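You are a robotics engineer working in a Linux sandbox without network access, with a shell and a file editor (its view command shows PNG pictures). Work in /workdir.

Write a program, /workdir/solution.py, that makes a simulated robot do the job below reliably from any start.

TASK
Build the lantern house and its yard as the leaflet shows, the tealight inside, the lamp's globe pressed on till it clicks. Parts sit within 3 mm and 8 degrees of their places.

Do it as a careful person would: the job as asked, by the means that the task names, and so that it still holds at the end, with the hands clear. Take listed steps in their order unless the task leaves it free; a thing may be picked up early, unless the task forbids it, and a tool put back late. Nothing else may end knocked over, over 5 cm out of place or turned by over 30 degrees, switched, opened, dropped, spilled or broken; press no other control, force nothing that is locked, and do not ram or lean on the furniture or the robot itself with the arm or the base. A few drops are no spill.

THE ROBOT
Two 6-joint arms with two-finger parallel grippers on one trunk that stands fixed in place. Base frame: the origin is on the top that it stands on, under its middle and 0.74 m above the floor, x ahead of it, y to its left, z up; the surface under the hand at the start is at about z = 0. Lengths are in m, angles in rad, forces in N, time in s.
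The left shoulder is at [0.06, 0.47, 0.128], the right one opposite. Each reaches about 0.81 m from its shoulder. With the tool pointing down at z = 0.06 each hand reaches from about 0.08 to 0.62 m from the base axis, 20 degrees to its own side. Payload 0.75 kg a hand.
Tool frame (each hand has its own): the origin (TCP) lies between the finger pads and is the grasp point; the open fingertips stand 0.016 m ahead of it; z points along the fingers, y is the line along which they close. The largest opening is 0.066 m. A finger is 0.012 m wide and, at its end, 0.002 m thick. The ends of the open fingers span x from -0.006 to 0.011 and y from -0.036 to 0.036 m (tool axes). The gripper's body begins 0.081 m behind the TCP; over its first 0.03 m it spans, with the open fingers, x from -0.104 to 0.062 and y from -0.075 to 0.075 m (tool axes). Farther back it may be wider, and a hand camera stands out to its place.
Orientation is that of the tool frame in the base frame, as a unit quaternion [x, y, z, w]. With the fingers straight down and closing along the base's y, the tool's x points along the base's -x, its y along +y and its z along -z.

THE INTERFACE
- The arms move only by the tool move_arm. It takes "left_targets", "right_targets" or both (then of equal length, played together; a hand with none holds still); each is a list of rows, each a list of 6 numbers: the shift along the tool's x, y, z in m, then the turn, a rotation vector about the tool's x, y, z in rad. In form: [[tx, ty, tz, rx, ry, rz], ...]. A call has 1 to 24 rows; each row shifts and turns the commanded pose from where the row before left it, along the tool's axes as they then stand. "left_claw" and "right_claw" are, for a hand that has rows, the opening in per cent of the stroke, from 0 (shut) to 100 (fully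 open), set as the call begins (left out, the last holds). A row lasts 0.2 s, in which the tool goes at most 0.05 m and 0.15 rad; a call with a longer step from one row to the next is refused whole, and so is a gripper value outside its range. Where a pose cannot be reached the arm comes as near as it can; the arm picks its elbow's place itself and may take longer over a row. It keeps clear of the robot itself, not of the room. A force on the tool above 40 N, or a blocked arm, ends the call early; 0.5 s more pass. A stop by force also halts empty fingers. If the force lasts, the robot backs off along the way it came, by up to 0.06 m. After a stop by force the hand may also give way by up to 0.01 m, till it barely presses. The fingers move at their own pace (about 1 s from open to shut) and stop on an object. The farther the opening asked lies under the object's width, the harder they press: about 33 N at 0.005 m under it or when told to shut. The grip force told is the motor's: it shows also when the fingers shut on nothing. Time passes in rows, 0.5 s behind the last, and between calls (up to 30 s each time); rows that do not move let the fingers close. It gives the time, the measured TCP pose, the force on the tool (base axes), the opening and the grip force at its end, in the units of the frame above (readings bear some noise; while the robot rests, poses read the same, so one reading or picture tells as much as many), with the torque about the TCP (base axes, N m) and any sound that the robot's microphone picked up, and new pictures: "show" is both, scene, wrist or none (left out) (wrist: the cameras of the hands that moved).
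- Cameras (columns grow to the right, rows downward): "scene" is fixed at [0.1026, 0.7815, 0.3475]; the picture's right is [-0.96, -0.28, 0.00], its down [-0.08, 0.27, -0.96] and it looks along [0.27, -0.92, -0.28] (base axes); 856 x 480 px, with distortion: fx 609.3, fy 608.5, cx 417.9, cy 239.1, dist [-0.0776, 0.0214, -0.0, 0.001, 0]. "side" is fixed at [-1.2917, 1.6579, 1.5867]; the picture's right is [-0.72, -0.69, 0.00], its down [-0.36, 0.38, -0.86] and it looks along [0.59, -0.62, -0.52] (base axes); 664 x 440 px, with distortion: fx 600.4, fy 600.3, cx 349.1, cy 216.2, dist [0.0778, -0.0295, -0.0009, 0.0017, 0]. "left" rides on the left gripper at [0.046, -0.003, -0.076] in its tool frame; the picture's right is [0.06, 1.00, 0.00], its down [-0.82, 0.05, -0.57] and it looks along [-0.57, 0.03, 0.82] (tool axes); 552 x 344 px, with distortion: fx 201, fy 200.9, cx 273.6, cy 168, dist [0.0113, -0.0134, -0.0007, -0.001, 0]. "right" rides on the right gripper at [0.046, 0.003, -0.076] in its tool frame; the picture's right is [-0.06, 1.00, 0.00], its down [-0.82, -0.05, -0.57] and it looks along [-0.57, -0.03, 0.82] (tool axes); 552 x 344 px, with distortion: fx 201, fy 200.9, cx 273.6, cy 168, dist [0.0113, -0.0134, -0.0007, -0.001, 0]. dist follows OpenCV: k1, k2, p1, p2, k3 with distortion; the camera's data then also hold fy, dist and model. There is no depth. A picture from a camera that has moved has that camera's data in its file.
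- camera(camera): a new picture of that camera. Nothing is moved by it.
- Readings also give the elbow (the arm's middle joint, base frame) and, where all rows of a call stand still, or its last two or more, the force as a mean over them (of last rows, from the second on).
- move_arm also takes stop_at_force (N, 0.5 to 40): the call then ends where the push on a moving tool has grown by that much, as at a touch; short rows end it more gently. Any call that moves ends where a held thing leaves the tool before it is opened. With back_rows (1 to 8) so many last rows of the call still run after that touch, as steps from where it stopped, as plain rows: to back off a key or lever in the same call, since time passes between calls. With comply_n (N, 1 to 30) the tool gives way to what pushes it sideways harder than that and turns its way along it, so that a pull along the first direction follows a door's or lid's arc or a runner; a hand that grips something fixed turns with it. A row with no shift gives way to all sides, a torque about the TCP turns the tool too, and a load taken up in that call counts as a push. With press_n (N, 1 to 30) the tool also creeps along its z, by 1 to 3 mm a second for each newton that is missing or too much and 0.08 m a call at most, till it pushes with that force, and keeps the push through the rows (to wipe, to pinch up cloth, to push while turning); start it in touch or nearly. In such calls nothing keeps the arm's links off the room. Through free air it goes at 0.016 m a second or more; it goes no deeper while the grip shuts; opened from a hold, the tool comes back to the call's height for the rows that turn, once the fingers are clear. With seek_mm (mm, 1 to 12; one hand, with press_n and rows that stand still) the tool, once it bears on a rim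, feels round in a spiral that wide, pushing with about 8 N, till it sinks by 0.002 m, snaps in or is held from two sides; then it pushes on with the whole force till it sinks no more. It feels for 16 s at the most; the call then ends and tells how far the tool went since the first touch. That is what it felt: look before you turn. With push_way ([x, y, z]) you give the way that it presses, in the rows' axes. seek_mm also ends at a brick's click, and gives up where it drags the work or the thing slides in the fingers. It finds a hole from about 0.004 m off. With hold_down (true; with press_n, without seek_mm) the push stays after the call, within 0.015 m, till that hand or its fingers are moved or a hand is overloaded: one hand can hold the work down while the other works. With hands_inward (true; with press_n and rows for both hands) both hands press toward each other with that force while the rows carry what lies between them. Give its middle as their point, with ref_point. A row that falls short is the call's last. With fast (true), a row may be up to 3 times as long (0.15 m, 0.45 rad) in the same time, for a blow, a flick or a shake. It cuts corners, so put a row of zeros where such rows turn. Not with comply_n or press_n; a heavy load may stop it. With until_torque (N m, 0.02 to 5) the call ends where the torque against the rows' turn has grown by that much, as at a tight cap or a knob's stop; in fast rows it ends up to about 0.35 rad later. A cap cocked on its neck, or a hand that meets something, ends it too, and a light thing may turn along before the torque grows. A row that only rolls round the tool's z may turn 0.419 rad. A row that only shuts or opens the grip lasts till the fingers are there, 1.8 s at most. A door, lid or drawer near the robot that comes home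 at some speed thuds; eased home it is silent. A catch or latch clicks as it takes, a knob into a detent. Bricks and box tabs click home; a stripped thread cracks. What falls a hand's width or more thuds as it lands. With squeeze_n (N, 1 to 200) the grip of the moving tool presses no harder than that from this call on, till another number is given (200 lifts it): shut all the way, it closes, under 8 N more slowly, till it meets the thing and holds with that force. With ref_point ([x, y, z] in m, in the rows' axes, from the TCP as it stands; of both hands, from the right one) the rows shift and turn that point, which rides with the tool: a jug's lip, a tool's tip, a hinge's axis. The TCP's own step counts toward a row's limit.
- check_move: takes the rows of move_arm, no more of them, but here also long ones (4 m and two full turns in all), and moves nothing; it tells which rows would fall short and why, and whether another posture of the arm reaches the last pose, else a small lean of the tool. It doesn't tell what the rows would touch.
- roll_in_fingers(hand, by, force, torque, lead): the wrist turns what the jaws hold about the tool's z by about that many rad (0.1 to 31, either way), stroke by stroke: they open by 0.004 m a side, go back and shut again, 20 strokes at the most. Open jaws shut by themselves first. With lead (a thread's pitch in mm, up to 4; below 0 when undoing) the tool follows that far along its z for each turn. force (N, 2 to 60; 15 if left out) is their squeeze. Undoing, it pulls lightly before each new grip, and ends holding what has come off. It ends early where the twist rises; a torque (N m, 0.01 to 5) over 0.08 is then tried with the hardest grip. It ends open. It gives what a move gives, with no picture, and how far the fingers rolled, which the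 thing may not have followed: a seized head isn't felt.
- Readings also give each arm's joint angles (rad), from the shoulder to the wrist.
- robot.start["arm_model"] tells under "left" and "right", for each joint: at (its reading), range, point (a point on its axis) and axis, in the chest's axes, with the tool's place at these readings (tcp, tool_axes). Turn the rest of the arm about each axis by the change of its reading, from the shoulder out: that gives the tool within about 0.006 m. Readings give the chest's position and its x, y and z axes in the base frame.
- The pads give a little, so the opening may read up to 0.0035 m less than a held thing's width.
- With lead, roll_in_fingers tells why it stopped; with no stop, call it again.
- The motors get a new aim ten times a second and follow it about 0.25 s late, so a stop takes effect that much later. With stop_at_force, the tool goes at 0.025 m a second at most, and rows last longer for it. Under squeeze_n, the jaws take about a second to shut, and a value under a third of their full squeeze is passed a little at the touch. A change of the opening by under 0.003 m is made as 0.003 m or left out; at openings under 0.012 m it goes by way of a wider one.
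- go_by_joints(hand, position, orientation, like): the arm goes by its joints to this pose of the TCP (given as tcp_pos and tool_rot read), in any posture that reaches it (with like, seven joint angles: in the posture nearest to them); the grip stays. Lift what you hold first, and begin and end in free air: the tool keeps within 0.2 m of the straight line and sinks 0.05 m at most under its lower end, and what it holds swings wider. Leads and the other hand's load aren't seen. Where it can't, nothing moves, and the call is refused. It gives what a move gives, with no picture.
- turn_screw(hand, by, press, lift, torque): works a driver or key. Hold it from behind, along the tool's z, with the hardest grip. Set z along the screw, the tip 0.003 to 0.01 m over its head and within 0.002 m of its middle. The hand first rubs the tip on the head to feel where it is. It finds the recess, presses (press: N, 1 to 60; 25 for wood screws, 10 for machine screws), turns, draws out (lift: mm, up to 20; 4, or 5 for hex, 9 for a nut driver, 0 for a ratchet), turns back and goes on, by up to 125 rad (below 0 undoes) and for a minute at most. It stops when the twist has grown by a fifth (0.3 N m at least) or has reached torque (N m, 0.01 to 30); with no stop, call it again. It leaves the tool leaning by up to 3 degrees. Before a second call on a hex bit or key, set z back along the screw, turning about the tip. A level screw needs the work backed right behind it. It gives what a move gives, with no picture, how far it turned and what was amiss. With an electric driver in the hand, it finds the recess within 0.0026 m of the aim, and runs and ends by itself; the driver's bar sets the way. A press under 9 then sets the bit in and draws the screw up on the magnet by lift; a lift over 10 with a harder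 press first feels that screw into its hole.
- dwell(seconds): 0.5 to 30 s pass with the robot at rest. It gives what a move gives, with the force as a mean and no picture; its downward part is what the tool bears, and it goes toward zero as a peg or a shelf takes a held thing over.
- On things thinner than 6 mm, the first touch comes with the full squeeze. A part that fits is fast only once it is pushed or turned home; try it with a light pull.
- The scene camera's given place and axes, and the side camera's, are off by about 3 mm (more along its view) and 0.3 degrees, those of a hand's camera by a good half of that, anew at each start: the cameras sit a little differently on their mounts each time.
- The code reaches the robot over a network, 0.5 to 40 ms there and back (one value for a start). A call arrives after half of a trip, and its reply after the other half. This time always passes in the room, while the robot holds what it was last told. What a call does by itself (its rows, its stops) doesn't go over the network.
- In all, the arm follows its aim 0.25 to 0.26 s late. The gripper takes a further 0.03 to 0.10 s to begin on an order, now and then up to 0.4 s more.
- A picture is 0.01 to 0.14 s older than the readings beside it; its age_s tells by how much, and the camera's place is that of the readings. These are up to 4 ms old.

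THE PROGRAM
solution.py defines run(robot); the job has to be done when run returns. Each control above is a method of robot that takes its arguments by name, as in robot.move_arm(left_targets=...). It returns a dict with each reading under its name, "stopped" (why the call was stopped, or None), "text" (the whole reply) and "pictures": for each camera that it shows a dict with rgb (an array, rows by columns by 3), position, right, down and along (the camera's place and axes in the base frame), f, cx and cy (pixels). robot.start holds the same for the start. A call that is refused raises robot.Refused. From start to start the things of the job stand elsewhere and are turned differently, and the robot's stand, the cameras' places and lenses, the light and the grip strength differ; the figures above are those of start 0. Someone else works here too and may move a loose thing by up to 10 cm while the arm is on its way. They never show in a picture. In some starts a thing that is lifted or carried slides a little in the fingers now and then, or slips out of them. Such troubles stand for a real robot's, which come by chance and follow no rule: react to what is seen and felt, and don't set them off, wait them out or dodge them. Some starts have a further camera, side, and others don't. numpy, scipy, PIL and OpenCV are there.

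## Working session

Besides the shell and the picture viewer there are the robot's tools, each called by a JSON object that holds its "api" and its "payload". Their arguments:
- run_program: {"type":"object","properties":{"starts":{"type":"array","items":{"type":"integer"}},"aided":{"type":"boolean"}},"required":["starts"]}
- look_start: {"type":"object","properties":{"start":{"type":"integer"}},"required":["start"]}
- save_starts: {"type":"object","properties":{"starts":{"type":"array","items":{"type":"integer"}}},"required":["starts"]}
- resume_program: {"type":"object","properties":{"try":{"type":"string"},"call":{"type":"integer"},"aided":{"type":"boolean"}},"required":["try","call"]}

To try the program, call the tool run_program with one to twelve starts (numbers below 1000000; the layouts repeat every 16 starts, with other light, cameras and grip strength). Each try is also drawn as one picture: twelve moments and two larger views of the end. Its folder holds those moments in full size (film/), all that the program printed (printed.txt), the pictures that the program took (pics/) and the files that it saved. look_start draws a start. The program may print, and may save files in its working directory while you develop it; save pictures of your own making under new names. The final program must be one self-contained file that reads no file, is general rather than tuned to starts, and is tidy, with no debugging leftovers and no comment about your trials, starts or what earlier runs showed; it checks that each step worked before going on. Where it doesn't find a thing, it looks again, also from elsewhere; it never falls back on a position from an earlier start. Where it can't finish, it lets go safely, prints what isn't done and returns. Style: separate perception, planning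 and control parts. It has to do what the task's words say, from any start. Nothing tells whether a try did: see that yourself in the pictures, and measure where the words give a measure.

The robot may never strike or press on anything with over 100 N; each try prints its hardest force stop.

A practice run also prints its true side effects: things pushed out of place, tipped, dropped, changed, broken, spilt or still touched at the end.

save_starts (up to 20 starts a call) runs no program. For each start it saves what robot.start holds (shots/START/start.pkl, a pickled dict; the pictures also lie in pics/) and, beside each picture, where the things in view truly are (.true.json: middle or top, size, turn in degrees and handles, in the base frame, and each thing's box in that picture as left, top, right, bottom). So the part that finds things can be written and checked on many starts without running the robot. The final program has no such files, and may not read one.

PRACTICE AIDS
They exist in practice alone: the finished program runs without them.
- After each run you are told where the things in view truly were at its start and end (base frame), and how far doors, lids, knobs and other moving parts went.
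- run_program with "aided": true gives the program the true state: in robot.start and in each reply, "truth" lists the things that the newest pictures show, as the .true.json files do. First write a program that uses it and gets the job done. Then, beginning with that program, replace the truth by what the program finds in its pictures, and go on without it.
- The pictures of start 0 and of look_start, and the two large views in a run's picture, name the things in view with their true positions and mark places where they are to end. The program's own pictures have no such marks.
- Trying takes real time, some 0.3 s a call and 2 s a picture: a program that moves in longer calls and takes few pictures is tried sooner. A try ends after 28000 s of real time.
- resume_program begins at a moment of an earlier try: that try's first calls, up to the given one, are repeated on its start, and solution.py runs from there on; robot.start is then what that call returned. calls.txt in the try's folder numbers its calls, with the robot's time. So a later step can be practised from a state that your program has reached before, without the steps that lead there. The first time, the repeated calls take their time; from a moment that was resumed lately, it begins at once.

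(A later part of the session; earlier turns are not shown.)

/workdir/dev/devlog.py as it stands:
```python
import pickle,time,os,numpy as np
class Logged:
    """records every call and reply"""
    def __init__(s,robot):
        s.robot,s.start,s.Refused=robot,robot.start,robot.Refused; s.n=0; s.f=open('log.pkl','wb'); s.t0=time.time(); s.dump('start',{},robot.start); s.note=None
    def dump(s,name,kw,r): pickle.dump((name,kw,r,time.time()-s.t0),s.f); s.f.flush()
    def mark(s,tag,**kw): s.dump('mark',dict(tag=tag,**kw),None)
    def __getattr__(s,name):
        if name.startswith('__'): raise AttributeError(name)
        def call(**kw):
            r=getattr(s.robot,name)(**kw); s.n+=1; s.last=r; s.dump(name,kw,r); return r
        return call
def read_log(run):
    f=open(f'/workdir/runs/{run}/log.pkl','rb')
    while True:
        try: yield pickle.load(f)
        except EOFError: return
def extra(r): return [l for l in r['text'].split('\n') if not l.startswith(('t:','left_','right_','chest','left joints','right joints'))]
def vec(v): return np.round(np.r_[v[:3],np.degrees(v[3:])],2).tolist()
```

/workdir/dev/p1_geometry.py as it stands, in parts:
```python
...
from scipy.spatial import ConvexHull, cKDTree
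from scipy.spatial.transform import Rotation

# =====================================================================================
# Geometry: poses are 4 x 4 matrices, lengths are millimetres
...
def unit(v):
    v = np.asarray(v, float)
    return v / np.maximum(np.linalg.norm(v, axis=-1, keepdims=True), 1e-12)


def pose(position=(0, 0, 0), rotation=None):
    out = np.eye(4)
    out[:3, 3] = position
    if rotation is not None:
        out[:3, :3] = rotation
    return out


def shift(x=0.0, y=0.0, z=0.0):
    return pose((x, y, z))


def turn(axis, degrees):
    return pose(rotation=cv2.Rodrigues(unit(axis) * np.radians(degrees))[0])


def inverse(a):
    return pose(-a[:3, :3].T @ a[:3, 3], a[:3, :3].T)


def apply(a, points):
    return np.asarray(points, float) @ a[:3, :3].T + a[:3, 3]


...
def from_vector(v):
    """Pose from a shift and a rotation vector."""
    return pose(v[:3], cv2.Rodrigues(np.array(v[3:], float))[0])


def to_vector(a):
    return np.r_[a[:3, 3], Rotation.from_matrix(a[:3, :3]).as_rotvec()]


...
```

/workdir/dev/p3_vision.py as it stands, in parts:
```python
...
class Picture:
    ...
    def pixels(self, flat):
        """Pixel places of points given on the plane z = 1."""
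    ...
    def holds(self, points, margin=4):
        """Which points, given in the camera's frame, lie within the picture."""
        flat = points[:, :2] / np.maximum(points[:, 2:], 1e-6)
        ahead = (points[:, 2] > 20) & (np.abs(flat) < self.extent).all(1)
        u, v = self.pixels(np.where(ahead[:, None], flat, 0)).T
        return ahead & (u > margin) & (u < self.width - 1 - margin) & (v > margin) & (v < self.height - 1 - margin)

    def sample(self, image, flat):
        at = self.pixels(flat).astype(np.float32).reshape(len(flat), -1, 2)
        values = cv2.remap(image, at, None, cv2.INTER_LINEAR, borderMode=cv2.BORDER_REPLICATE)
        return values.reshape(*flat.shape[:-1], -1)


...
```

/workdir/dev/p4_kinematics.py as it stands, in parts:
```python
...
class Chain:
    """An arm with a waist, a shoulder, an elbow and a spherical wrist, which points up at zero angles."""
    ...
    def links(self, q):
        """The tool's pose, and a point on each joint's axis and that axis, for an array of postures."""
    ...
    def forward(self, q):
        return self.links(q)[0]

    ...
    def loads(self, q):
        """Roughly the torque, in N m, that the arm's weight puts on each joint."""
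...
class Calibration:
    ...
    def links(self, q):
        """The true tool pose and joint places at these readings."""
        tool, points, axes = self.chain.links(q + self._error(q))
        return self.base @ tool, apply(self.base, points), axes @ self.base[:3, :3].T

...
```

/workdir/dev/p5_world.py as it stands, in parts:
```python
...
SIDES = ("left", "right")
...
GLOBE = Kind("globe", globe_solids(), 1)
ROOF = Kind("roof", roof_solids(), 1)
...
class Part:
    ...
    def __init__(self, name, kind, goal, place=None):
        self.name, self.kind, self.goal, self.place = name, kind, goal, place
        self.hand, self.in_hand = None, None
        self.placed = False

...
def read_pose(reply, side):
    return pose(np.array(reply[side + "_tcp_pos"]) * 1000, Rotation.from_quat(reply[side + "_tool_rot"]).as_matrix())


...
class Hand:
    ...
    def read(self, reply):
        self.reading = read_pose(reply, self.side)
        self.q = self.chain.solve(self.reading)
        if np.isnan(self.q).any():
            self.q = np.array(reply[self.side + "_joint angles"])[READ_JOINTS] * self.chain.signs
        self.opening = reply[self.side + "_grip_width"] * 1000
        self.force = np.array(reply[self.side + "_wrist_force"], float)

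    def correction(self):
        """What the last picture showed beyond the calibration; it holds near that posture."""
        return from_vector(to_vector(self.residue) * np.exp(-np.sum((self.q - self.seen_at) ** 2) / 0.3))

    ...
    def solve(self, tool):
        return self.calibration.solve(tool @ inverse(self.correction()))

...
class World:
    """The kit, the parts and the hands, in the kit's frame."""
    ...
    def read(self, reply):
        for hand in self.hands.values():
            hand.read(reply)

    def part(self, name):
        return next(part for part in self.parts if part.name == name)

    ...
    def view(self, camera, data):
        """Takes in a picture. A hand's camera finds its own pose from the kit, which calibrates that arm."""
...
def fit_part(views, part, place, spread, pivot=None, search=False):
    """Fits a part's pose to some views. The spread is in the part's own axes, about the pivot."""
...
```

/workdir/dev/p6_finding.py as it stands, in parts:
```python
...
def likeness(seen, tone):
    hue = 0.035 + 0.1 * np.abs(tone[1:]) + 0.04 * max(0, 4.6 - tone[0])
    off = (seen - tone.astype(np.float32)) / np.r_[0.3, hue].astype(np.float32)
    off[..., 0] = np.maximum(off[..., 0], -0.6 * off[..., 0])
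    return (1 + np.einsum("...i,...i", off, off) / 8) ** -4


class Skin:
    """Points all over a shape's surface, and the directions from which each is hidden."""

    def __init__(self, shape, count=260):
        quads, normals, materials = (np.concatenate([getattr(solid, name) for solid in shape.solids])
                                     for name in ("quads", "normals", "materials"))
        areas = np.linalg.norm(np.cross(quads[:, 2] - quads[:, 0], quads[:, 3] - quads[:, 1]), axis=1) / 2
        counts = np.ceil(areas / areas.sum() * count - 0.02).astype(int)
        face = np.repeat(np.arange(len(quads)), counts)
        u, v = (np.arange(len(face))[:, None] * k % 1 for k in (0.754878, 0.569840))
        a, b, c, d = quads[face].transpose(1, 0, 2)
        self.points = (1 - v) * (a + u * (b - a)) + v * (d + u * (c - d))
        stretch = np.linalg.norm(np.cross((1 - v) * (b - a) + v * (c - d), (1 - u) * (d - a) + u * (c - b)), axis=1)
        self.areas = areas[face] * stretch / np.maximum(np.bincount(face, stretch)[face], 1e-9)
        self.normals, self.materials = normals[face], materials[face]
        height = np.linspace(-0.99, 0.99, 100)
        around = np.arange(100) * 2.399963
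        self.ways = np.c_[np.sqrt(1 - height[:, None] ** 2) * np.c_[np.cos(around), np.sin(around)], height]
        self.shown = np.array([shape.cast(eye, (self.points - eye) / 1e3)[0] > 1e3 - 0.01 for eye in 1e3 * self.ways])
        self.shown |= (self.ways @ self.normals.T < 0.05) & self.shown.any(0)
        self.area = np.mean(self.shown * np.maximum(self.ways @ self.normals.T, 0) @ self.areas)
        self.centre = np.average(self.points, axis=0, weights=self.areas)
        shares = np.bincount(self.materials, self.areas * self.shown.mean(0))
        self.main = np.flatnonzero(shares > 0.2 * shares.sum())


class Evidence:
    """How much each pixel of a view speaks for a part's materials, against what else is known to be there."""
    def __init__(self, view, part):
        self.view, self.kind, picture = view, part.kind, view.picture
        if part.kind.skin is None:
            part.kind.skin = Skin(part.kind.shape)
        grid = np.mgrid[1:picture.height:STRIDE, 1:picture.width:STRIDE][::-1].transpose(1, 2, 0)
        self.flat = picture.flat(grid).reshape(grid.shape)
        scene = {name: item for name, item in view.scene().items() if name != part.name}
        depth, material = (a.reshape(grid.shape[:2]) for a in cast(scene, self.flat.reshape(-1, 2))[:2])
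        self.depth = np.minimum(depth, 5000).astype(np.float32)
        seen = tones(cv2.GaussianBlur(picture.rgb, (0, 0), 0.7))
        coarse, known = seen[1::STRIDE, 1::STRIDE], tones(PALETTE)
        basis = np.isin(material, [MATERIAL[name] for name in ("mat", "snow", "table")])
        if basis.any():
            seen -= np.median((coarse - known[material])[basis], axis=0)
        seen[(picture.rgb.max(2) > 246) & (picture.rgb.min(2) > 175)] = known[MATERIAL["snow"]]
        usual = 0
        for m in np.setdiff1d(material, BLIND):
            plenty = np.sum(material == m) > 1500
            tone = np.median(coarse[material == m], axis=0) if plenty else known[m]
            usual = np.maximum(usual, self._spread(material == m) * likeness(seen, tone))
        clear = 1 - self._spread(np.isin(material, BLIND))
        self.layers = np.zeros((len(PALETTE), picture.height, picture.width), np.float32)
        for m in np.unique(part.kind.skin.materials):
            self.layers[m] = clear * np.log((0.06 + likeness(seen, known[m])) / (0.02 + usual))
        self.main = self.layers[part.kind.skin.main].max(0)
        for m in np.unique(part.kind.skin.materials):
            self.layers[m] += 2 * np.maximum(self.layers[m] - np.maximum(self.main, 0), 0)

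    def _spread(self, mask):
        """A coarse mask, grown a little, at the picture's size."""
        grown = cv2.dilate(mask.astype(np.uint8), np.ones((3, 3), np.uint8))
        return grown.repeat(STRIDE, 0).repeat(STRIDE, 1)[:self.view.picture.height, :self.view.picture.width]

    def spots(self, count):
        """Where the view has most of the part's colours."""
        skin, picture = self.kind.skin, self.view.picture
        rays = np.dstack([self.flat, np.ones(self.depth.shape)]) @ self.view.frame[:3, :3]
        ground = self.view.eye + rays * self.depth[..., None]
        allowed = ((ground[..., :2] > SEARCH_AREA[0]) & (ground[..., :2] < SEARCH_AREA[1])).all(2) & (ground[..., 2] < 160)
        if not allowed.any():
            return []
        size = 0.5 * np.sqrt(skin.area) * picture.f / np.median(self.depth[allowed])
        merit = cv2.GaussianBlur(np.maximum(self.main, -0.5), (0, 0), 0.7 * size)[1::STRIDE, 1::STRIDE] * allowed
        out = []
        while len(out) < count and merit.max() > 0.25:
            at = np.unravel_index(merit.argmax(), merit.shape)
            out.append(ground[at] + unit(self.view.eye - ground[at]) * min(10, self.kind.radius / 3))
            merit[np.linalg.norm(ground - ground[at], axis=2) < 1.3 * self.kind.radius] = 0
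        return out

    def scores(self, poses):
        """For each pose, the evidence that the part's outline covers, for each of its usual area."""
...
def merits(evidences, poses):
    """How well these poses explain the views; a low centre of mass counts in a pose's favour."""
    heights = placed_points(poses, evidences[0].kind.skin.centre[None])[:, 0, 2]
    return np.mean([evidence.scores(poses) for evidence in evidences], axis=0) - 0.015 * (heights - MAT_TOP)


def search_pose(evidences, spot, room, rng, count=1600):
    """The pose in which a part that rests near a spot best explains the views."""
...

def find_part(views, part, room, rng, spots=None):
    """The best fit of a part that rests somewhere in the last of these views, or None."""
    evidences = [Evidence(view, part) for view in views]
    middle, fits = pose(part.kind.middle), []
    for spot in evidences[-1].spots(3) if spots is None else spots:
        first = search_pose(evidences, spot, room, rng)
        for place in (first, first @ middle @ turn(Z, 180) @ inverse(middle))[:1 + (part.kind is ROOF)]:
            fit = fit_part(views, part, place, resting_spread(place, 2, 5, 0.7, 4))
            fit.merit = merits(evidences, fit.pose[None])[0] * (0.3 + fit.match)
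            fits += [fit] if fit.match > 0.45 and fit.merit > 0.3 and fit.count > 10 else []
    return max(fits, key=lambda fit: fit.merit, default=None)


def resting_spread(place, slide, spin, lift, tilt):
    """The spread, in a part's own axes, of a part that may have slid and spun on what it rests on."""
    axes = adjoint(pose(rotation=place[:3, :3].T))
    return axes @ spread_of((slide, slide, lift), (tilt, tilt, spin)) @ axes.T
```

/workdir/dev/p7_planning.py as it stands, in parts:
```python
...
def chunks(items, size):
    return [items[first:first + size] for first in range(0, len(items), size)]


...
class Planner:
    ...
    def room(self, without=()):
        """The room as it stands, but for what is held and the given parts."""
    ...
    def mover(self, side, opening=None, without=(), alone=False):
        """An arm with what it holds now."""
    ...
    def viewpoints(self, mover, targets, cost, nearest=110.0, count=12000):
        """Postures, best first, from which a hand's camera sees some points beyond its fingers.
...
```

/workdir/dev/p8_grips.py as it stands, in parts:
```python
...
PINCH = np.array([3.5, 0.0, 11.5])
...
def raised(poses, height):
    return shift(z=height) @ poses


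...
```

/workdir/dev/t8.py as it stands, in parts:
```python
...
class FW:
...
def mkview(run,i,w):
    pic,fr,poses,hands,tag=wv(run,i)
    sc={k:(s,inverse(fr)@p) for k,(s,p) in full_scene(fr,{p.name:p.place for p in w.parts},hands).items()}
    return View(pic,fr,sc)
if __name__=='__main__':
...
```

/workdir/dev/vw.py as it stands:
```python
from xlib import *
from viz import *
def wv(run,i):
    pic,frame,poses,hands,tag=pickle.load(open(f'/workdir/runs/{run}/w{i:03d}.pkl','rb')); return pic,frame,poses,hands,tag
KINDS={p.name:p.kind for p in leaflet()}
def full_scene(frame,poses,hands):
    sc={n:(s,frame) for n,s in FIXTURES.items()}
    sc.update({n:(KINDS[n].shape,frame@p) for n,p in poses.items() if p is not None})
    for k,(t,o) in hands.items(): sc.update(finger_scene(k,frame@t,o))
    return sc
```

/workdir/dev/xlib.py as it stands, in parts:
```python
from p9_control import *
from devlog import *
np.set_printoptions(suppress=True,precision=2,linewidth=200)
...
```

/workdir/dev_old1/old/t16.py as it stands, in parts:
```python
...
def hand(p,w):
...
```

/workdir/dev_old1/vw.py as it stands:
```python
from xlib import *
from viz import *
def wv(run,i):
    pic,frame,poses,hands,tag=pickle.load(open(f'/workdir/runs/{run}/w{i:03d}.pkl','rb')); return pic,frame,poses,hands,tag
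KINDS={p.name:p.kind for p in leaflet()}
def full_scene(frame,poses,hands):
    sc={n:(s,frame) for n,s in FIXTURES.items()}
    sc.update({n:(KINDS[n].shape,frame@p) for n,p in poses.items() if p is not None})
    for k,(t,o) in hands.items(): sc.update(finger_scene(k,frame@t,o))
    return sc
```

```bash
cd /workdir/dev; cat > t9.py <<'E'
from t8 import *
for run,i,name in (('011_start24',6,'tealight'),('011_start30',6,'tealight'),('011_start24',6,'globe'),('011_start24',8,'globe'),('011_start27',8,'globe'),('011_start19',8,'globe')):
    w=FW(); P=Planner(w); v=mkview(run,i,w); part=next(p for p in w.parts if p.name==name); E=Evidence(v,part); print(run,i,name)
    for s in E.spots(3):
        pl=search_pose([E],s,P.room([part]),P.rng); f=fit_part([v],part,pl,resting_spread(pl,2,5,.7,4))
        print('  ',s.round(),pl[:3,3].round(),pl[:3,2],merits([E],np.array([pl,f.pose])),f.match,f.count)
E
python t9.py
```

```text
011_start24 6 tealight
   [-151.   98.   16.] [-157.  106.   35.] [ 0.68  0.1  -0.73] [2.61 2.31] 0.20430107526881722 19
   [-175.   65.   17.] [-187.   73.   34.] [ 0.71  0.08 -0.7 ] [2.58 2.29] 0.1875 18
   [-130.  133.   16.] [-156.  109.   34.] [ 0.73  0.12 -0.67] [2.58 2.48] 0.20652173913043478 19
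011_start30 6 tealight
   [-252.   68.    8.] [-244.   46.   25.] [-0.12  0.7  -0.7 ] [3.93 3.86] 0.06756756756756757 5
   [-233.  104.    8.] [-240.   61.   25.] [-0.04  0.72 -0.69] [3.88 3.85] 0.058823529411764705 4
   [-235.  144.    7.] [-233.   76.   31.] [-0.11  0.83 -0.54] [3.64 3.58] 0.10989010989010989 10
011_start24 6 globe
   [-411. -374.    4.] [-397. -364.   10.] [-0.09 -0.43 -0.9 ] [1.16 1.02] 0.2222222222222222 8
   [-394. -360.    4.] [-394. -364.   10.] [ 0.03 -0.8  -0.6 ] [1.16 1.  ] 0.23255813953488372 10
   [-372. -358.    4.] [-375. -351.   10.] [-0.14 -0.37 -0.92] [1.15 1.16] 0.2549019607843137 13
011_start24 8 globe
   [-403. -366.    3.] [-395. -365.   10.] [-0.72  0.01 -0.69] [1.16 1.02] 0.2222222222222222 8
   [-375. -367.    3.] [-383. -365.   10.] [-0.95 -0.02 -0.31] [1.16 1.16] 0.1388888888888889 5
   [-353. -368.    3.] [-357. -363.   10.] [-0.85 -0.49 -0.19] [1.16 1.16] 0.11764705882352941 4
011_start27 8 globe
   [-437.   59.    2.] [-448.   84.    9.] [-0.08  0.02  1.  ] [0.98 0.95] 0.058823529411764705 1
   [-434.   84.    2.] [-448.   84.    8.] [0. 0. 1.] [1.   0.97] 0.2857142857142857 6
   [-448.   35.    2.] [-474.   57.    8.] [0.05 0.04 1.  ] [0.83 0.87] 0.2 5
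011_start19 8 globe
   [-204. -332.   13.] [-202. -330.   19.] [0.36 0.12 0.93] [3.19 3.16] 0.9428571428571428 33
   [-432.   86.    2.] [-449.   84.    8.] [ 0.   -0.01  1.  ] [1.01 0.97] 0.19047619047619047 4
   [-435.   62.    2.] [-450.   84.   10.] [ 0.66 -0.71  0.26] [0.98 0.95] 0.2 4
```

```bash
cd /workdir/dev; python - <<'E'
s=open('p6_finding.py').read()
i=s.index('        self.layers = np.zeros'); j=s.index('    def _spread')
s=s[:i]+'''        alike = {m: likeness(seen, known[m]) for m in np.unique(skin.materials)}
        main = np.max([alike[m] for m in skin.main], axis=0)
        self.promise = clear * (main - usual)
        self.layers = np.zeros((len(PALETTE), picture.height, picture.width), np.float32)
        for m, like in alike.items():
            telling = np.maximum(np.log((0.06 + like) / (0.06 + np.maximum(main, usual))), 0)
            self.layers[m] = clear * (np.log((0.06 + like) / (0.02 + usual)) + 2.5 * telling)

'''+s[j:]
s=s.replace('''            part.kind.skin = Skin(part.kind.shape)
''','''            part.kind.skin = Skin(part.kind.shape)
        skin = part.kind.skin
''')
s=s.replace("np.maximum(self.main, -0.5)","np.maximum(self.promise, -0.1)").replace("merit.max() > 0.25","merit.max() > 0.08")
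s=s.replace('''a low centre of mass counts in a pose's favour."""
''','''lying low and standing upright count in a pose's favour."""
''').replace('''    return np.mean([evidence.scores(poses) for evidence in evidences], axis=0) - 0.015 * (heights - MAT_TOP)''','''    scores = np.mean([evidence.scores(poses) for evidence in evidences], axis=0)
    return scores - 0.015 * (heights - MAT_TOP) + 0.1 * np.maximum(poses[:, 2, 2], 0) ** 20''')
s=s.replace('''fit.count > 10 else []
''','''fit.count > 10 else []
        if fits and fits[-1].match > 0.8 and fits[-1].merit > 2:
            break
''')
open('p6_finding.py','w').write(s)
s=open('t8.py').read()
s=s.replace("    return View","    sc['trunk']=(TRUNK,w.trunk)\n    return View")
open('t8.py','w').write(s)
E
python t8.py 011_start16,011_start24,011_start30,011_start27,011_start19 | grep -v "chimney\|roof" | cut -c1-70
```

```text
16 tealight 6 sc 2.69 m 0.90 n 70 [-146. -195.   29.] z [-0.06  0.01  
16 tealight 7 sc 0.32 m 0.56 n 18 [-145. -196.   26.] z [ 0.01 -0.03  
16 globe 7 sc 2.06 m 1.00 n 17 [-143. -378.   18.] z [ 0. -0.  1.] x [
16 globe 8 sc 4.31 m 1.00 n 32 [-143. -379.   18.] z [-0.  0.  1.] x [
24 tealight 6 sc 2.38 m 0.89 n 75 [-197. -163.   27.] z [-0.02  0.02  
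24 tealight 7 sc 2.36 m 0.88 n 68 [-197. -163.   27.] z [-0.01 -0.    
24 globe 6 sc 1.36 m 0.67 n 16 [-249. -317.    9.] z [0.   0.03 1.  ] 
24 globe 7 sc 1.60 m 0.77 n 30 [-249. -314.    9.] z [-0.48 -0.31 -0.8
24 globe 8 sc 1.51 m 0.61 n 19 [-252. -315.    9.] z [-0.04 -0.01  1. 
30 tealight 3 sc 3.07 m 0.89 n 56 [-233. -202.   24.] z [-0.42  0.03  
30 tealight 6 sc 3.10 m 0.91 n 61 [-233. -203.   25.] z [-0.44  0.05  
30 tealight 7 sc 3.67 m 0.91 n 79 [-233. -204.   25.] z [-0.41 -0.    
30 globe 7 sc 4.58 m 1.00 n 27 [-209. -349.   18.] z [0.   0.01 1.  ] 
30 globe 8 sc 3.28 m 0.79 n 22 [-210. -349.   18.] z [0.04 0.01 1.  ] 
27 tealight 3 sc 2.97 m 0.86 n 54 [-232. -204.   24.] z [-0.43  0.03  
27 tealight 6 sc 3.53 m 0.90 n 69 [-232. -204.   24.] z [-0.39  0.05  
27 tealight 7 sc 3.40 m 0.85 n 76 [-232. -206.   26.] z [-0.44 -0.01  
27 tealight 8 sc 3.53 m 0.91 n 85 [-233. -204.   24.] z [-0.41  0.    
27 globe 6 sc 1.34 m 0.72 n 21 [-296. -373.    9.] z [-0.01  0.07  1. 
27 globe 7 sc 1.54 m 1.00 n 15 [-296. -372.    9.] z [ 0.   -0.02  1. 
19 tealight 3 sc 2.23 m 0.94 n 34 [-341. -156.   17.] z [0.04 0.02 1. 
19 tealight 6 sc 2.81 m 1.00 n 36 [-340. -155.   17.] z [ 0.04 -0.01  
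19 tealight 8 sc 2.06 m 1.00 n 48 [-343. -155.   17.] z [ 0.03 -0.02  
19 globe 7 sc 4.57 m 1.00 n 27 [-203. -330.   18.] z [ 0.06 -0.03  1. 
19 globe 8 sc 4.07 m 1.00 n 33 [-203. -330.   19.] z [ 0.09 -0.02  1. 
```

```bash
cd /workdir/dev; cat > t9.py <<'E'
from t8 import *
w=FW(); P=Planner(w); part=next(p for p in w.parts if p.name=='globe'); vs=[mkview('011_start24',i,w) for i in (6,7,8)]
for sub in ((0,1),(1,2),(0,2),(0,1,2)):
    f=find_part([vs[k] for k in sub],part,P.room([part]),P.rng,[np.array([-249,-314,10.])]); print(sub,f.pose[:3,3],f.pose[:3,2],f.merit,f.match)
for v in vs:
    E=Evidence(v,part); print(E.scores(np.array([f.pose,pose(f.pose[:3,3])])),E.layers[MATERIAL['socket']].max())
    c=apply(v.frame@f.pose,(0,0,-8)); u=v.picture.pixels(c[:2]/c[2]).round().astype(int); print(E.layers[MATERIAL['socket']][u[1]-2:u[1]+3,u[0]-3:u[0]+4].round(1).tolist())
sk=GLOBE.skin; m=sk.materials==MATERIAL['socket']; k=sk.ways[:,2].argmin(); print(m.sum(),[(sk.shown[k]*np.maximum(sk.normals@sk.ways[k],0)*sk.areas)[m].sum() for k in (0,3,6,12)],sk.area)
E
python t9.py
```

```text
(0, 1) [-248.74 -313.85    9.73] [-0.4  -0.24 -0.89] 1.6140080412593378 0.8181818181818182
(1, 2) [-249.27 -313.98   10.8 ] [-0.48 -0.33 -0.81] 1.597192028436414 0.7241379310344828
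(0, 2) [-250.49 -314.38    9.42] [-0.02  0.05  1.  ] 1.274592460027849 0.5517241379310345
(0, 1, 2) [-249.06 -313.95   10.74] [-0.46 -0.34 -0.82] 1.568760204863595 0.788135593220339
[1.36 1.32] 9.059775
[[-1.0, -1.100000023841858, -1.0, -0.800000011920929, -0.699999988079071, -0.800000011920929, -0.8999999761581421], [-1.0, -0.4000000059604645, 1.0, 1.5, 1.7000000476837158, 0.800000011920929, -0.5], [-0.8999999761581421, 0.5, 5.199999809265137, 8.0, 9.100000381469727, 5.599999904632568, 0.20000000298023224], [-1.2000000476837158, -0.6000000238418579, 0.6000000238418579, 1.600000023841858, 2.799999952316284, 0.8999999761581421, -0.4000000059604645], [-1.399999976158142, -1.2999999523162842, -1.2999999523162842, -1.100000023841858, -1.0, -1.0, -1.100000023841858]]
[1.53 1.28] 10.8127365
[[-1.0, -0.8999999761581421, -0.30000001192092896, 0.4000000059604645, -0.6000000238418579, -0.800000011920929, -0.6000000238418579], [-1.2000000476837158, 0.30000001192092896, 5.400000095367432, 9.899999618530273, 2.0, -1.100000023841858, -0.699999988079071], [-1.100000023841858, 3.5, 10.800000190734863, 8.899999618530273, 8.699999809265137, -0.8999999761581421, -0.800000011920929], [-1.399999976158142, 2.4000000953674316, 10.300000190734863, 10.600000381469727, 6.400000095367432, -1.0, -0.800000011920929], [-1.399999976158142, 0.10000000149011612, 6.0, 7.900000095367432, 0.8999999761581421, -1.0, -0.800000011920929]]
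[1.52 1.5 ] 9.875954
[[0.8999999761581421, 3.5, 2.0, 0.4000000059604645, -0.5, -1.0, -0.800000011920929], [6.400000095367432, 9.699999809265137, 5.699999809265137, 2.0999999046325684, 1.100000023841858, -0.10000000149011612, -1.2000000476837158], [7.5, 9.899999618530273, 4.599999904632568, 1.0, 1.600000023841858, 0.800000011920929, -1.2000000476837158], [2.4000000953674316, 8.899999618530273, 5.599999904632568, 1.100000023841858, 1.7000000476837158, 1.2999999523162842, -0.800000011920929], [-0.6000000238418579, 2.0999999046325684, 5.699999809265137, 3.0999999046325684, 2.299999952316284, 0.699999988079071, -1.100000023841858]]
72 [np.float64(29.74212497459152), np.float64(25.78786899740252), np.float64(21.717522285484485), np.float64(20.546536673829063)] 302.04487507498396
```

```bash
cd /workdir/dev; python - <<'E'
s=open('p6_finding.py').read()
s=s.replace('''def find_part(''','''def globe_by_hole(evidences, centre):
    """The globe's pose with its hole where the views show one, or None."""
    ways, darkness = even_ways(1500), np.zeros(1500)
    for evidence in evidences:
        points = apply(evidence.view.frame, centre + 8.1 * ways)
        layer = cv2.GaussianBlur(evidence.layers[MATERIAL["socket"]], (0, 0), 0.8)
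        seen = evidence.view.picture.sample(layer, points[:, :2] / points[:, 2:])[:, 0]
        darkness += (ways @ unit(evidence.view.eye - centre) > 0.3) * np.maximum(seen - 4, 0)
    if darkness.max() < 1.5:
        return None
    return pose(centre, Rotation.align_vectors([darkness @ ways], [-Z])[0].as_matrix())


def find_part(''')
s=s.replace('''        for place in (first, first @ middle @ turn(Z, 180) @ inverse(middle))[:1 + (part.kind is ROOF)]:
''','''        by_hole = globe_by_hole(evidences, first[:3, 3]) if part.kind is GLOBE else None
        places = [first if by_hole is None else by_hole]
        places += [first @ turn(Z, 180)] if part.kind is ROOF else []
        for place in places:
''').replace("middle, fits = pose(part.kind.middle), []","fits = []")
s=s.replace('''        height = np.linspace(-0.99, 0.99, 100)
        around = np.arange(100) * 2.399963
        self.ways = np.c_[np.sqrt(1 - height[:, None] ** 2) * np.c_[np.cos(around), np.sin(around)], height]
''','''        self.ways = even_ways(100)
''')
s=s.replace('''class Skin:''','''def even_ways(count):
    """Directions spread evenly over the sphere."""
    height, around = (np.arange(count) + 0.5) * 2 / count - 1, np.arange(count) * 2.399963
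    return np.c_[np.sqrt(1 - height[:, None] ** 2) * np.c_[np.cos(around), np.sin(around)], height]


class Skin:''')
open('p6_finding.py','w').write(s)
E
python -c "import scipy,cv2,numpy; print(scipy.__version__,cv2.__version__,numpy.__version__)"
python t8.py 011_start24,011_start27,011_start30 | grep globe | cut -c1-80
cat > t10.py <<'E'
from vw import *
import glob
rows=[]
for run in sorted(glob.glob('../runs/010*'))+sorted(glob.glob('../runs/011*'))+['../runs/009_start1']:
    L=list(read_log(run.split('/')[-1])); st=L[0][2]; ch={s:Chain(st,s) for s in SIDES}; cmd={s:read_pose(st,s) for s in SIDES}
    for name,kw,r,_ in L[1:]:
        if name!='move_arm' or r['stopped'] or 'press_n' in kw: break
        for s in SIDES:
            if s+'_targets' in kw:
                for row in kw[s+'_targets']: cmd[s]=cmd[s]@from_vector(np.array(row)*(1000,1000,1000,1,1,1))
                q=ch[s].solve(read_pose(r,s)); a=ch[s].solve(cmd[s]); T,P,A=ch[s].links(q)
                F=np.array(r[s+'_wrist_force']); M=np.array(r[s+'_ft_torque'])
                tau=np.einsum('ij,ij->i',np.cross((T[:3,3]-P)/1000,F)+M,A); rows.append((a-q,tau,ch[s].loads(q)))
R=np.array(rows); R=R[~np.isnan(R).any((1,2))]; print(len(R))
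for j in range(6):
    A=np.c_[R[:,1,j],R[:,2,j],np.ones(len(R))]; x,*_=np.linalg.lstsq(A,R[:,0,j],rcond=None); print(j,'mrad per Nm, per load, const',(1000*x).round(2),'res',(1000*(A@x-R[:,0,j]).std()).round(1),'tau sd',R[:,1,j].std().round(2))
print([k for k in r],r['text'][-300:])
E
python t10.py
```

```text
1.16.1 4.12.0 2.3.5
24 globe 6 sc 1.36 m 0.67 n 16 [-249. -317.    9.] z [0.   0.03 1.  ] x [-0.23  
24 globe 7 sc 1.56 m 0.80 n 28 [-249. -314.    9.] z [-0.45 -0.32 -0.84] x [-0.2
24 globe 8 sc 1.55 m 0.67 n 32 [-252. -315.    8.] z [-0.41 -0.34 -0.85] x [ 0.1
27 globe 6 sc 1.34 m 0.72 n 21 [-296. -373.    9.] z [-0.01  0.07  1.  ] x [-0.1
27 globe 7 sc 1.54 m 1.00 n 15 [-296. -372.    9.] z [ 0.   -0.02  1.  ] x [-0.6
30 globe 7 sc 4.58 m 1.00 n 27 [-209. -349.   18.] z [0.   0.01 1.  ] x [0.66 0.
30 globe 8 sc 3.28 m 0.79 n 22 [-210. -349.   18.] z [0.04 0.01 1.  ] x [0.49 0.
444
0 mrad per Nm, per load, const [-0.98  0.   -1.6 ] res 4.5 tau sd 0.75
1 mrad per Nm, per load, const [-6.29  0.15 -1.78] res 12.2 tau sd 1.65
2 mrad per Nm, per load, const [-2.84 -2.8  10.59] res 5.9 tau sd 2.33
3 mrad per Nm, per load, const [-1.88 -6.62  3.21] res 7.8 tau sd 0.37
4 mrad per Nm, per load, const [-0.31 -2.74 -2.22] res 6.4 tau sd 1.36
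5 mrad per Nm, per load, const [-35.9  -60.64  -1.63] res 6.2 tau sd 0.04
['stopped', 'text', 't', 'left_tcp_pos', 'left_tool_rot', 'left_wrist_force', 'left_mean force', 'left_ft_torque', 'left_grip_width', 'left_grasp_force', 'left_joint angles', 'left_elbow', 'right_tcp_pos', 'right_tool_rot', 'right_wrist_force', 'right_mean force', 'right_ft_torque', 'right_grip_width', 'right_grasp_force', 'right_joint angles', 'right_elbow', "left joints allow a turn about the tool's z of", 'the left tool went since the first touch', 'chest position', 'chest axes', 'stopped in row 3 (left hand)', 'pictures'] e left tool went since the first touch: [0.0006, -0.0033, -0.0057]
chest position: [-0.0001, 0.0, 0.128]
chest axes: [[1.0, 0.0, 0.0001], [0.0, 1.0, 0.0], [-0.0001, 0.0, 1.0]]
stopped in row 3 (left hand): it sank and bears again, or is held from two sides; the commanded pose is now the measured one
```

```bash
cd /workdir/dev; cat > p9_control.py <<'E'
from p8_grips import *
#--
# =====================================================================================
# Control: moving an arm with soft, sticking joints
# =====================================================================================

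CLAW_PERCENT, CLAW_OPENING = (0, 10, 25, 50, 75, 100), (0, 5.9, 16.1, 33, 49.1, 66)
LAG = np.array([[-3, -28, -8, -4, -8, -4], [2, 14, 6, 4, 4, 4]]) / 1000
STIFFNESS = np.array([300.0, 200.0, 200.0, 60.0, 60.0, 30.0])
WAIST_NUDGE = np.array([0.006, 0, 0, 0, 0, 0])


class Trouble(Exception):
    """A step that did not work out."""


class Arm:
    """Drives one arm. Each joint stops short of its aim by a lag that depends on the way it last turned.

    `meant` is the posture that the arm was last sent to, and `aim` the one commanded for that.
    `bias` is the shift that makes up for what is left of the error at the present place.
    """

    def __init__(self, robot, world, planner, side):
        self.robot, self.world, self.planner, self.side = robot, world, planner, side
        self.hand, self.reply = world.hands[side], robot.start
        self.restart()

    def restart(self):
        self.commanded, self.aim, self.meant = self.hand.reading, self.hand.q, self.hand.q
        self.sense, self.bias = np.full(6, 0.5), np.zeros(3)

    def send(self, aims, opening=None, **options):
        """Leads the aim through these postures, a row each."""
        for chunk in chunks(aims, 24):
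            targets = [self.commanded, *self.hand.chain.forward(np.array(chunk))]
            rows = [(to_vector(inverse(a) @ b) / (1000, 1000, 1000, 1, 1, 1)).tolist() for a, b in zip(targets, targets[1:])]
            claw = {} if opening is None else {self.side + "_claw": float(np.interp(opening, CLAW_OPENING, CLAW_PERCENT))}
            try:
                self.reply = self.robot.move_arm(**{self.side + "_targets": rows}, **claw, **options)
            except self.robot.Refused as refusal:
                self.meant = self.hand.q
                raise Trouble(f"the {self.side} arm refused a move: {refusal}") from None
            self.commanded, self.aim = targets[-1], chunk[-1]
            self.world.read(self.reply)
            note(*extra(self.reply))  #dbg
            if self.reply["stopped"] or "as far as the arm can" in self.reply["text"]:
                self.restart()
                raise Trouble(f"the {self.side} arm was stopped: {self.reply['stopped']}")
            for part in self.world.parts:
                if part.hand and not part.hand.holds(part):
                    raise Trouble(f"the {part.name} slipped out of the fingers")

    def rows(self, corners, step):
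        """Postures from the aim through the corners, evenly spaced but slower at both ends."""
        corners = np.array([self.aim, *corners])
        fine = np.concatenate([np.linspace(a, b, 30, endpoint=False) for a, b in zip(corners, corners[1:])] + [corners[-1:]])
        tools = self.hand.chain.forward(fine)
        moves = np.linalg.inv(tools[:-1]) @ tools[1:]
        lengths = np.maximum(np.linalg.norm(moves[:, :3, 3], axis=1) / step,
                             Rotation.from_matrix(moves[:, :3, :3]).magnitude() / min(0.135, step / 150))
        run = np.r_[0, np.cumsum(lengths + 1e-9)]
        shares = [1.0] if run[-1] < 0.3 else [0.5, *[1.0] * max(0, int(np.ceil(run[-1] - 1.2))), 0.5, 0.2]
        marks = np.cumsum(shares) / np.sum(shares) * run[-1]
        return np.array([np.interp(marks, run, joint) for joint in fine.T]).T

    def lead(self):
        """By how much the aim has to lead the joints."""
        lag = LAG.copy()
        lag[0, 1] = 0.006 - 0.0038 * self.hand.chain.loads(self.meant)[1]
        return lag[0] + self.sense * (lag[1] - lag[0])

    def follow(self, postures, step=45.0, **options):
        """Goes through postures in straight lines of the joints."""
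        if np.isnan(postures).any():
            raise Trouble(f"out of the {self.side} arm's reach")
        corners = []
        for goal in postures:
            start, self.meant = self.meant, goal
            self.sense = np.clip(self.sense + (goal - start) / 0.004, 0, 1)
            corners += [start + 0.1 * (goal - start) + self.lead(), goal + self.lead()]
        self.send(self.rows(corners, step), **options)

    def go(self, posture, opening=None):
        """Takes a clear route to a posture, if there is one."""
        widest = max(self.hand.opening, opening or 0)
        route = self.planner.mover(self.side, widest).route(self.hand.q, posture, self.planner.rng)
        if route is not None:
            self.bias = np.zeros(3)
            self.follow(route, opening=opening)
        return route is not None

    def line(self, tool, step=20.0, **options):
        """Moves the tool in a straight line."""
        here = self.hand.calibration.tool(self.meant) @ self.hand.correction()
        move = to_vector(inverse(here) @ pose(self.bias) @ tool)
        count = 1 + int(np.linalg.norm(move * (1, 1, 1, 200, 200, 200)) / 25)
        self.follow(self.hand.solve(np.array([here @ from_vector(move * k / count) for k in range(1, count + 1)])), step, **options)

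    def miss(self, tool, point=PINCH):
        """How far a point that rides with the tool is from where this pose has it."""
        return apply(self.hand.tool, point) - apply(tool, point)

    def approach(self, tool, tolerance, point=PINCH, way=-Z, rounds=6):
        """Comes to a pose along one way, over and over, till it gets there within the tolerance."""
        for count in range(rounds):
            start, goal = self.hand.solve(np.array([pose(self.bias - back * way) @ tool for back in (10, 0)]))
            self.follow([start + WAIST_NUDGE, goal], 15)
            miss = self.miss(tool, point)
            note("miss", miss)  #dbg
            along = miss @ way
            if np.hypot(np.linalg.norm(miss - along * way), 0.5 * along) < tolerance * (1 + 0.15 * count):
                break
            self.bias = np.clip(self.bias - (0.7 if count else 1.0) * miss, -8, 8)

    def push(self, force):
        """Leads the aim on by as much as makes the tool push with this force, where it is blocked."""
        tool, points, axes = self.hand.calibration.links(self.meant)
        torques = np.cross(apply(tool, PINCH) - points, force) / 1000
        self.send(self.rows([self.meant + self.lead() + np.sum(torques * axes, 1) / STIFFNESS], 8))

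    def grip(self, opening):
        self.send([self.aim] * 3, opening)

    def look(self):
        self.send([self.aim], show="wrist")
        view = self.world.view(self.side, self.reply["pictures"][self.side])
        keep(view, self.world, self.side)  #dbg
        return view
E
cat >> devlog.py <<'E'
STATE=dict(n=0,t0=time.time(),robot=None)
np.set_printoptions(suppress=True,precision=2,linewidth=200)
def note(*a):
    if a:
        r=STATE['robot']
        with open('notes.txt','a') as f: print('[%d]'%(r.n if r else 0),*[('%.2f'%x if isinstance(x,float) else x) for x in a],file=f)
def keep(view,w,side):
    pic=view.picture; import copy; p=copy.copy(pic); p.rgb=pic.rgb.astype(np.uint8); p.light=None
    pickle.dump((p,view.frame,{q.name:q.pose for q in w.parts},{k:(h.tool,h.opening) for k,h in w.hands.items()},side),open('w%03d.pkl'%STATE['n'],'wb'))
    note('view',STATE['n'],side,'m %.2f n %d'%(view.match,view.count),vec(view.moved)); STATE['n']+=1
E
python - <<'E'
s=open('/workdir/dev/devlog.py').read()
s=s.replace("s.note=None","STATE['robot']=s")
s=s.replace("def dump(s,name,kw,r): pickle.dump((name,kw,r,","def dump(s,name,kw,r): pickle.dump((name,kw,r if name=='start' or r is None else {k:v for k,v in r.items() if k!='pictures'},")
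s=s.replace("if not l.startswith(","if l and not l.startswith(")
open('/workdir/dev/devlog.py','w').write(s)
s=open('/workdir/dev/p1_geometry.py').read()
s=s.replace("import Rotation\n","import Rotation\nfrom devlog import note, keep, extra, vec, Logged  #dbg\n")
open('/workdir/dev/p1_geometry.py','w').write(s)
s=open('/workdir/dev/vw.py').read()
s=s.replace("'rb')); return","'rb')); pic.rgb=pic.rgb.astype(np.float32); pic.light=255*(pic.rgb/255)**GAMMA; return").replace("from xlib import *","from p9_control import *\nfrom devlog import *")
open('/workdir/dev/vw.py','w').write(s)
s=open('/workdir/dev/p5_world.py').read()
s=s.replace('''        self.hand, self.in_hand = None, None
''','''        self.hand, self.in_hand, self.width = None, None, None
''').replace('''    def correction(self):''','''    def holds(self, part):
        return self.opening > 0.5 * part.width

    def correction(self):''')
open('/workdir/dev/p5_world.py','w').write(s)
E
cat > ../solution.py <<'E'
import sys; sys.path.insert(0,'/workdir/dev')
from p9_control import *
def run(robot):
    robot=Logged(robot); w=World(robot.start)
    for s in SIDES: w.view(s,robot.start['pictures'][s])
    p=Planner(w); A={s:Arm(robot,w,p,s) for s in SIDES}
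    A['right'].go(np.array([0.55,0,1.25,0,1.6,0]))
    a=A['left']; h=a.hand
    for tgt in ((-60,250,30),(-20,80,30)):
        a.go(next(p.viewpoints(p.mover('left'),tgt,lambda ways,d:d/200+np.linalg.norm(ways-unit((-1,0.5,1.2)),axis=1),170))); a.look()
    for xy,tilt in (((-150,110),0),((-130,60),25)):
        T=shift(*xy,9+17)@turn(Z,-20)@turn(X,tilt)@turn(Y,180)
        a.go(h.solve(raised(T,60)),0); a.look(); a.approach(raised(T,3),0.6); a.line(raised(T,-2))
        for F in ((0,0,0),(0,0,-5),(0,0,-10),(0,0,-15),(0,0,-20),(4,0,-20),(-4,0,-20),(0,4,-20),(0,-4,-20),(0,0,-20),(0,0,-10),(0,0,0)):
            a.push(np.array(F,float)); print(F,a.miss(T),(1000*(a.aim-h.q)).round(1),h.force,a.reply['left_ft_torque'])
        a.line(raised(T,60))
E
```

```text
(no output)
```

{"api": "run_program", "payload": {"starts": [18]}}

```text
start 18: the program crashed; ended at 61 s after 27 calls; force stops 1, the hardest at 45 N; side effects: none; picture: runs/012_start18/film.png
truly, at the start (base frame, m): battery tealight middle [0.12, -0.183, 0.018], turned 74.0 degrees; door wall middle [0.264, 0.286, 0.041], turned -90.0 degrees; two window wall middle [0.332, 0.286, 0.041], turned -90.0 degrees; short wall middle [0.4, 0.286, 0.041], turned -90.0 degrees; short wall middle [0.468, 0.286, 0.041], turned -90.0 degrees; picket fence middle [0.264, 0.176, 0.031], turned -90.0 degrees; picket fence middle [0.332, 0.176, 0.031], turned -90.0 degrees; picket fence middle [0.4, 0.176, 0.031], turned -90.0 degrees; tabbed fir half middle [0.335, -0.249, 0.052], turned -90.0 degrees; pointed fir half middle [0.334, -0.354, 0.049], turned -90.0 degrees; tabbed fir half middle [0.403, -0.249, 0.052], turned -90.0 degrees; pointed fir half middle [0.402, -0.354, 0.049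], turned -90.0 degrees; tabbed fir half middle [0.471, -0.249, 0.052], turned -90.0 degrees; pointed fir half middle [0.47, -0.354, 0.049], turned -90.0 degrees; lamp post middle [0.254, -0.294, 0.052], turned -90.0 degrees; snowy roof middle [0.257, -0.028, 0.042], turned 70.0 degrees
truly, at the end (base frame, m): battery tealight middle [0.12, -0.183, 0.018], turned 74.0 degrees; door wall middle [0.264, 0.286, 0.041], turned -90.0 degrees; two window wall middle [0.332, 0.286, 0.041], turned -90.0 degrees; short wall middle [0.4, 0.286, 0.041], turned -90.0 degrees; short wall middle [0.468, 0.286, 0.041], turned -90.0 degrees; picket fence middle [0.264, 0.176, 0.031], turned -90.0 degrees; picket fence middle [0.332, 0.176, 0.031], turned -90.0 degrees; picket fence middle [0.4, 0.176, 0.031], turned -90.0 degrees; tabbed fir half middle [0.335, -0.249, 0.052], turned -90.0 degrees; pointed fir half middle [0.334, -0.354, 0.049], turned -90.0 degrees; tabbed fir half middle [0.403, -0.249, 0.052], turned -90.0 degrees; pointed fir half middle [0.402, -0.354, 0.049], turned -90.0 degrees; tabbed fir half middle [0.471, -0.249, 0.052], turned -90.0 degrees; pointed fir half middle [0.47, -0.354, 0.049], turned -90.0 degrees; lamp post middle [0.254, -0.294, 0.052], turned -90.0 degrees; snowy roof middle [0.255, -0.026, 0.042], turned 64.0 degrees
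(0, 0, 0) [-0.49 -0.3  -1.02] [-0.5 13.1 12.8 -7.4 -8.7  7.6] [ 2.6 -1.7 10.4] [0.22, 0.29, -0.01]
(0, 0, -5) [-0.48 -0.22 -1.01] [-1.1 25.5 17.4 -5.7 -6.6  6.3] [ 4.1 -4.8 16.8] [0.33, 0.18, -0.05]
(0, 0, -10) [-0.46 -0.24 -1.01] [-1.  38.3 21.1 -5.8 -2.9  6.5] [ 4.3 -8.6 23.3] [0.32, 0.29, -0.01]
(0, 0, -15) [-0.36 -0.14 -0.91] [-1.3 49.8 27.5 -5.5 -3.3  6.2] [ 3.6 -5.9 26.9] [0.19, 0.24, 0.0]
(0, 0, -20) [-0.35 -0.06 -0.9 ] [-2.  62.1 32.  -3.8 -1.2  4.9] [ 3.7 -7.3 31.8] [0.04, 0.17, 0.11]
(4, 0, -20) [-0.34 -0.17 -0.9 ] [ 4.1 61.5 27.7  5.2 -6.5  6.6] [ 0.  -4.7 34.2] [0.14, 0.46, 0.1]
(-4, 0, -20) [-0.34 -0.07 -0.9 ] [ -6.5  64.   34.2 -16.3   7.4   6.2] [ 6.9 -7.2 31.1] [-0.05, 0.04, -0.05]
(0, 4, -20) [-0.35 -0.08 -0.89] [ 0.3 65.  36.8  3.7 13.2  4. ] [  9.2 -15.6  32.4] [0.1, 0.27, 0.13]
(0, -4, -20) [-0.43 -0.09 -0.89] [ -4.5  61.9  22.8 -10.2  -9.5   4.9] [ 1.8  2.4 33.2] [-0.03, 0.25, -0.03]
(0, 0, -20) [-0.35 -0.08 -0.89] [-2.5 63.  30.5 -2.4  0.9  3.6] [ 2.1 -2.5 30.7] [-0.1, 0.07, -0.02]
(0, 0, -10) [-0.43 -0.19 -0.99] [-1.6 41.1 16.4 -4.6  3.4  5.4] [ 3.2 -3.8 19.3] [0.07, 0.22, 0.01]
(0, 0, 0) [-0.54 -0.2  -0.99] [-1.4 18.9  3.1 -5.1  3.9  7.5] [0.9 0.3 9.7] [0.1, 0.17, 0.04]
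Traceback (most recent call last):
  File "solution.py", line 13, in run
    a.go(h.solve(raised(T,60)),0); a.look(); a.approach(raised(T,3),0.6); a.line(raised(T,-2))
                                             ~~~~~~~~~~^^^^^^^^^^^^^^^^^
  File "/workdir/dev/p9_control.py", line 108, in approach
    self.follow([start + WAIST_NUDGE, goal], 15)
    ~~~~~~~~~~~^^^^^^^^^^^^^^^^^^^^^^^^^^^^^^^^^
  File "/workdir/dev/p9_control.py", line 82, in follow
    self.send(self.rows(corners, step), **options)
    ~~~~~~~~~^^^^^^^^^^^^^^^^^^^^^^^^^^^^^^^^^^^^^
  File "/workdir/dev/p9_control.py", line 49, in send
    raise Trouble(f"the {self.side} arm was stopped: {self.reply['stopped']}")
p9_control.Trouble: the left arm was stopped: stopped in row 6 (left hand): the force on the tool passed its limit at 45 N (the readings are from after the stop); the commanded pose is now the measured one
```

```bash
cd /workdir/dev; cat > t10.py <<'E'
from vw import *
L=list(read_log('012_start18')); st=L[0][2]; s='left'; ch=Chain(st,s); cmd=read_pose(st,s); rows=[]
for name,kw,r,_ in L[1:]:
    if r['stopped']: break
    if s+'_targets' in kw:
        for row in kw[s+'_targets']: cmd=cmd@from_vector(np.array(row)*(1000,1000,1000,1,1,1))
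        q=ch.solve(read_pose(r,s)); a=ch.solve(cmd); T,P,A=ch.links(q)
        F=np.array(r[s+'_wrist_force']); M=np.array(r[s+'_ft_torque'])
        if F[2]>9: rows.append((a-q,np.einsum('ij,ij->i',np.cross((T[:3,3]-P)/1000,F)+M,A)))
R=np.array(rows)[:12]
for j in range(6):
    k=np.polyfit(R[:,0,j],R[:,1,j],1); print(j,-k[0],np.corrcoef(R[:,0,j],R[:,1,j])[0,1],R[:,1,j].round(2))
E
python t10.py; cat ../runs/012_start18/notes.txt | cut -c1-160
```

```text
0 181.13971772522837 -0.828450074267875 [ 0.15  0.63  0.5  -0.2   0.12 -0.03 -0.92  1.07  0.33  1.19  0.25  0.43]
1 206.8444898388858 -0.9850843995362245 [ -4.36  -4.58  -7.73 -10.93 -12.39 -14.86 -15.28 -14.84 -16.05 -14.53 -14.03  -8.91]
2 372.76037804745494 -0.9506353378424788 [ -3.16  -3.29  -6.08  -8.89  -9.03 -10.9   -9.89 -11.38 -14.4   -8.05  -9.08  -6.5 ]
3 44.19295171305337 -0.8359230384132089 [-0.08  0.13  0.24 -0.16 -0.06 -0.24 -0.75  0.41 -0.18  0.28  0.    0.02]
4 119.89639037850965 -0.8745803733580441 [-0.16 -0.16 -0.77 -1.38 -0.97 -1.37 -0.33 -1.82 -3.26  0.47 -0.56 -0.73]
5 -8.109391117790391 0.16575715650381762 [-0.06  0.01  0.05  0.01  0.   -0.11 -0.09  0.05 -0.13  0.03  0.02 -0.01]
[3] view 0 left m 0.70 n 238 [-0.55, -0.91, -0.03, -0.08, 0.28, 0.09]
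[5] view 1 left m 0.86 n 633 [0.51, 0.71, -0.78, 0.18, -0.09, 0.06]
[7] view 2 left m 0.61 n 216 [1.03, 0.97, 0.37, 0.37, -0.35, -0.15]
[8] miss [ 1.25 -0.7   0.6 ]
[9] miss [ 0.21 -1.42 -0.3 ]
[10] miss [-0.69  0.01  0.19]
[26] view 3 left m 0.50 n 122 [-0.9, -0.74, -0.84, -0.03, 0.26, -0.24]
[27] stops so far: 1, the hardest at 45 N stopped in row 6 (left hand): the force on the tool passed its limit at 45 N (the readings are from after the stop); t
```

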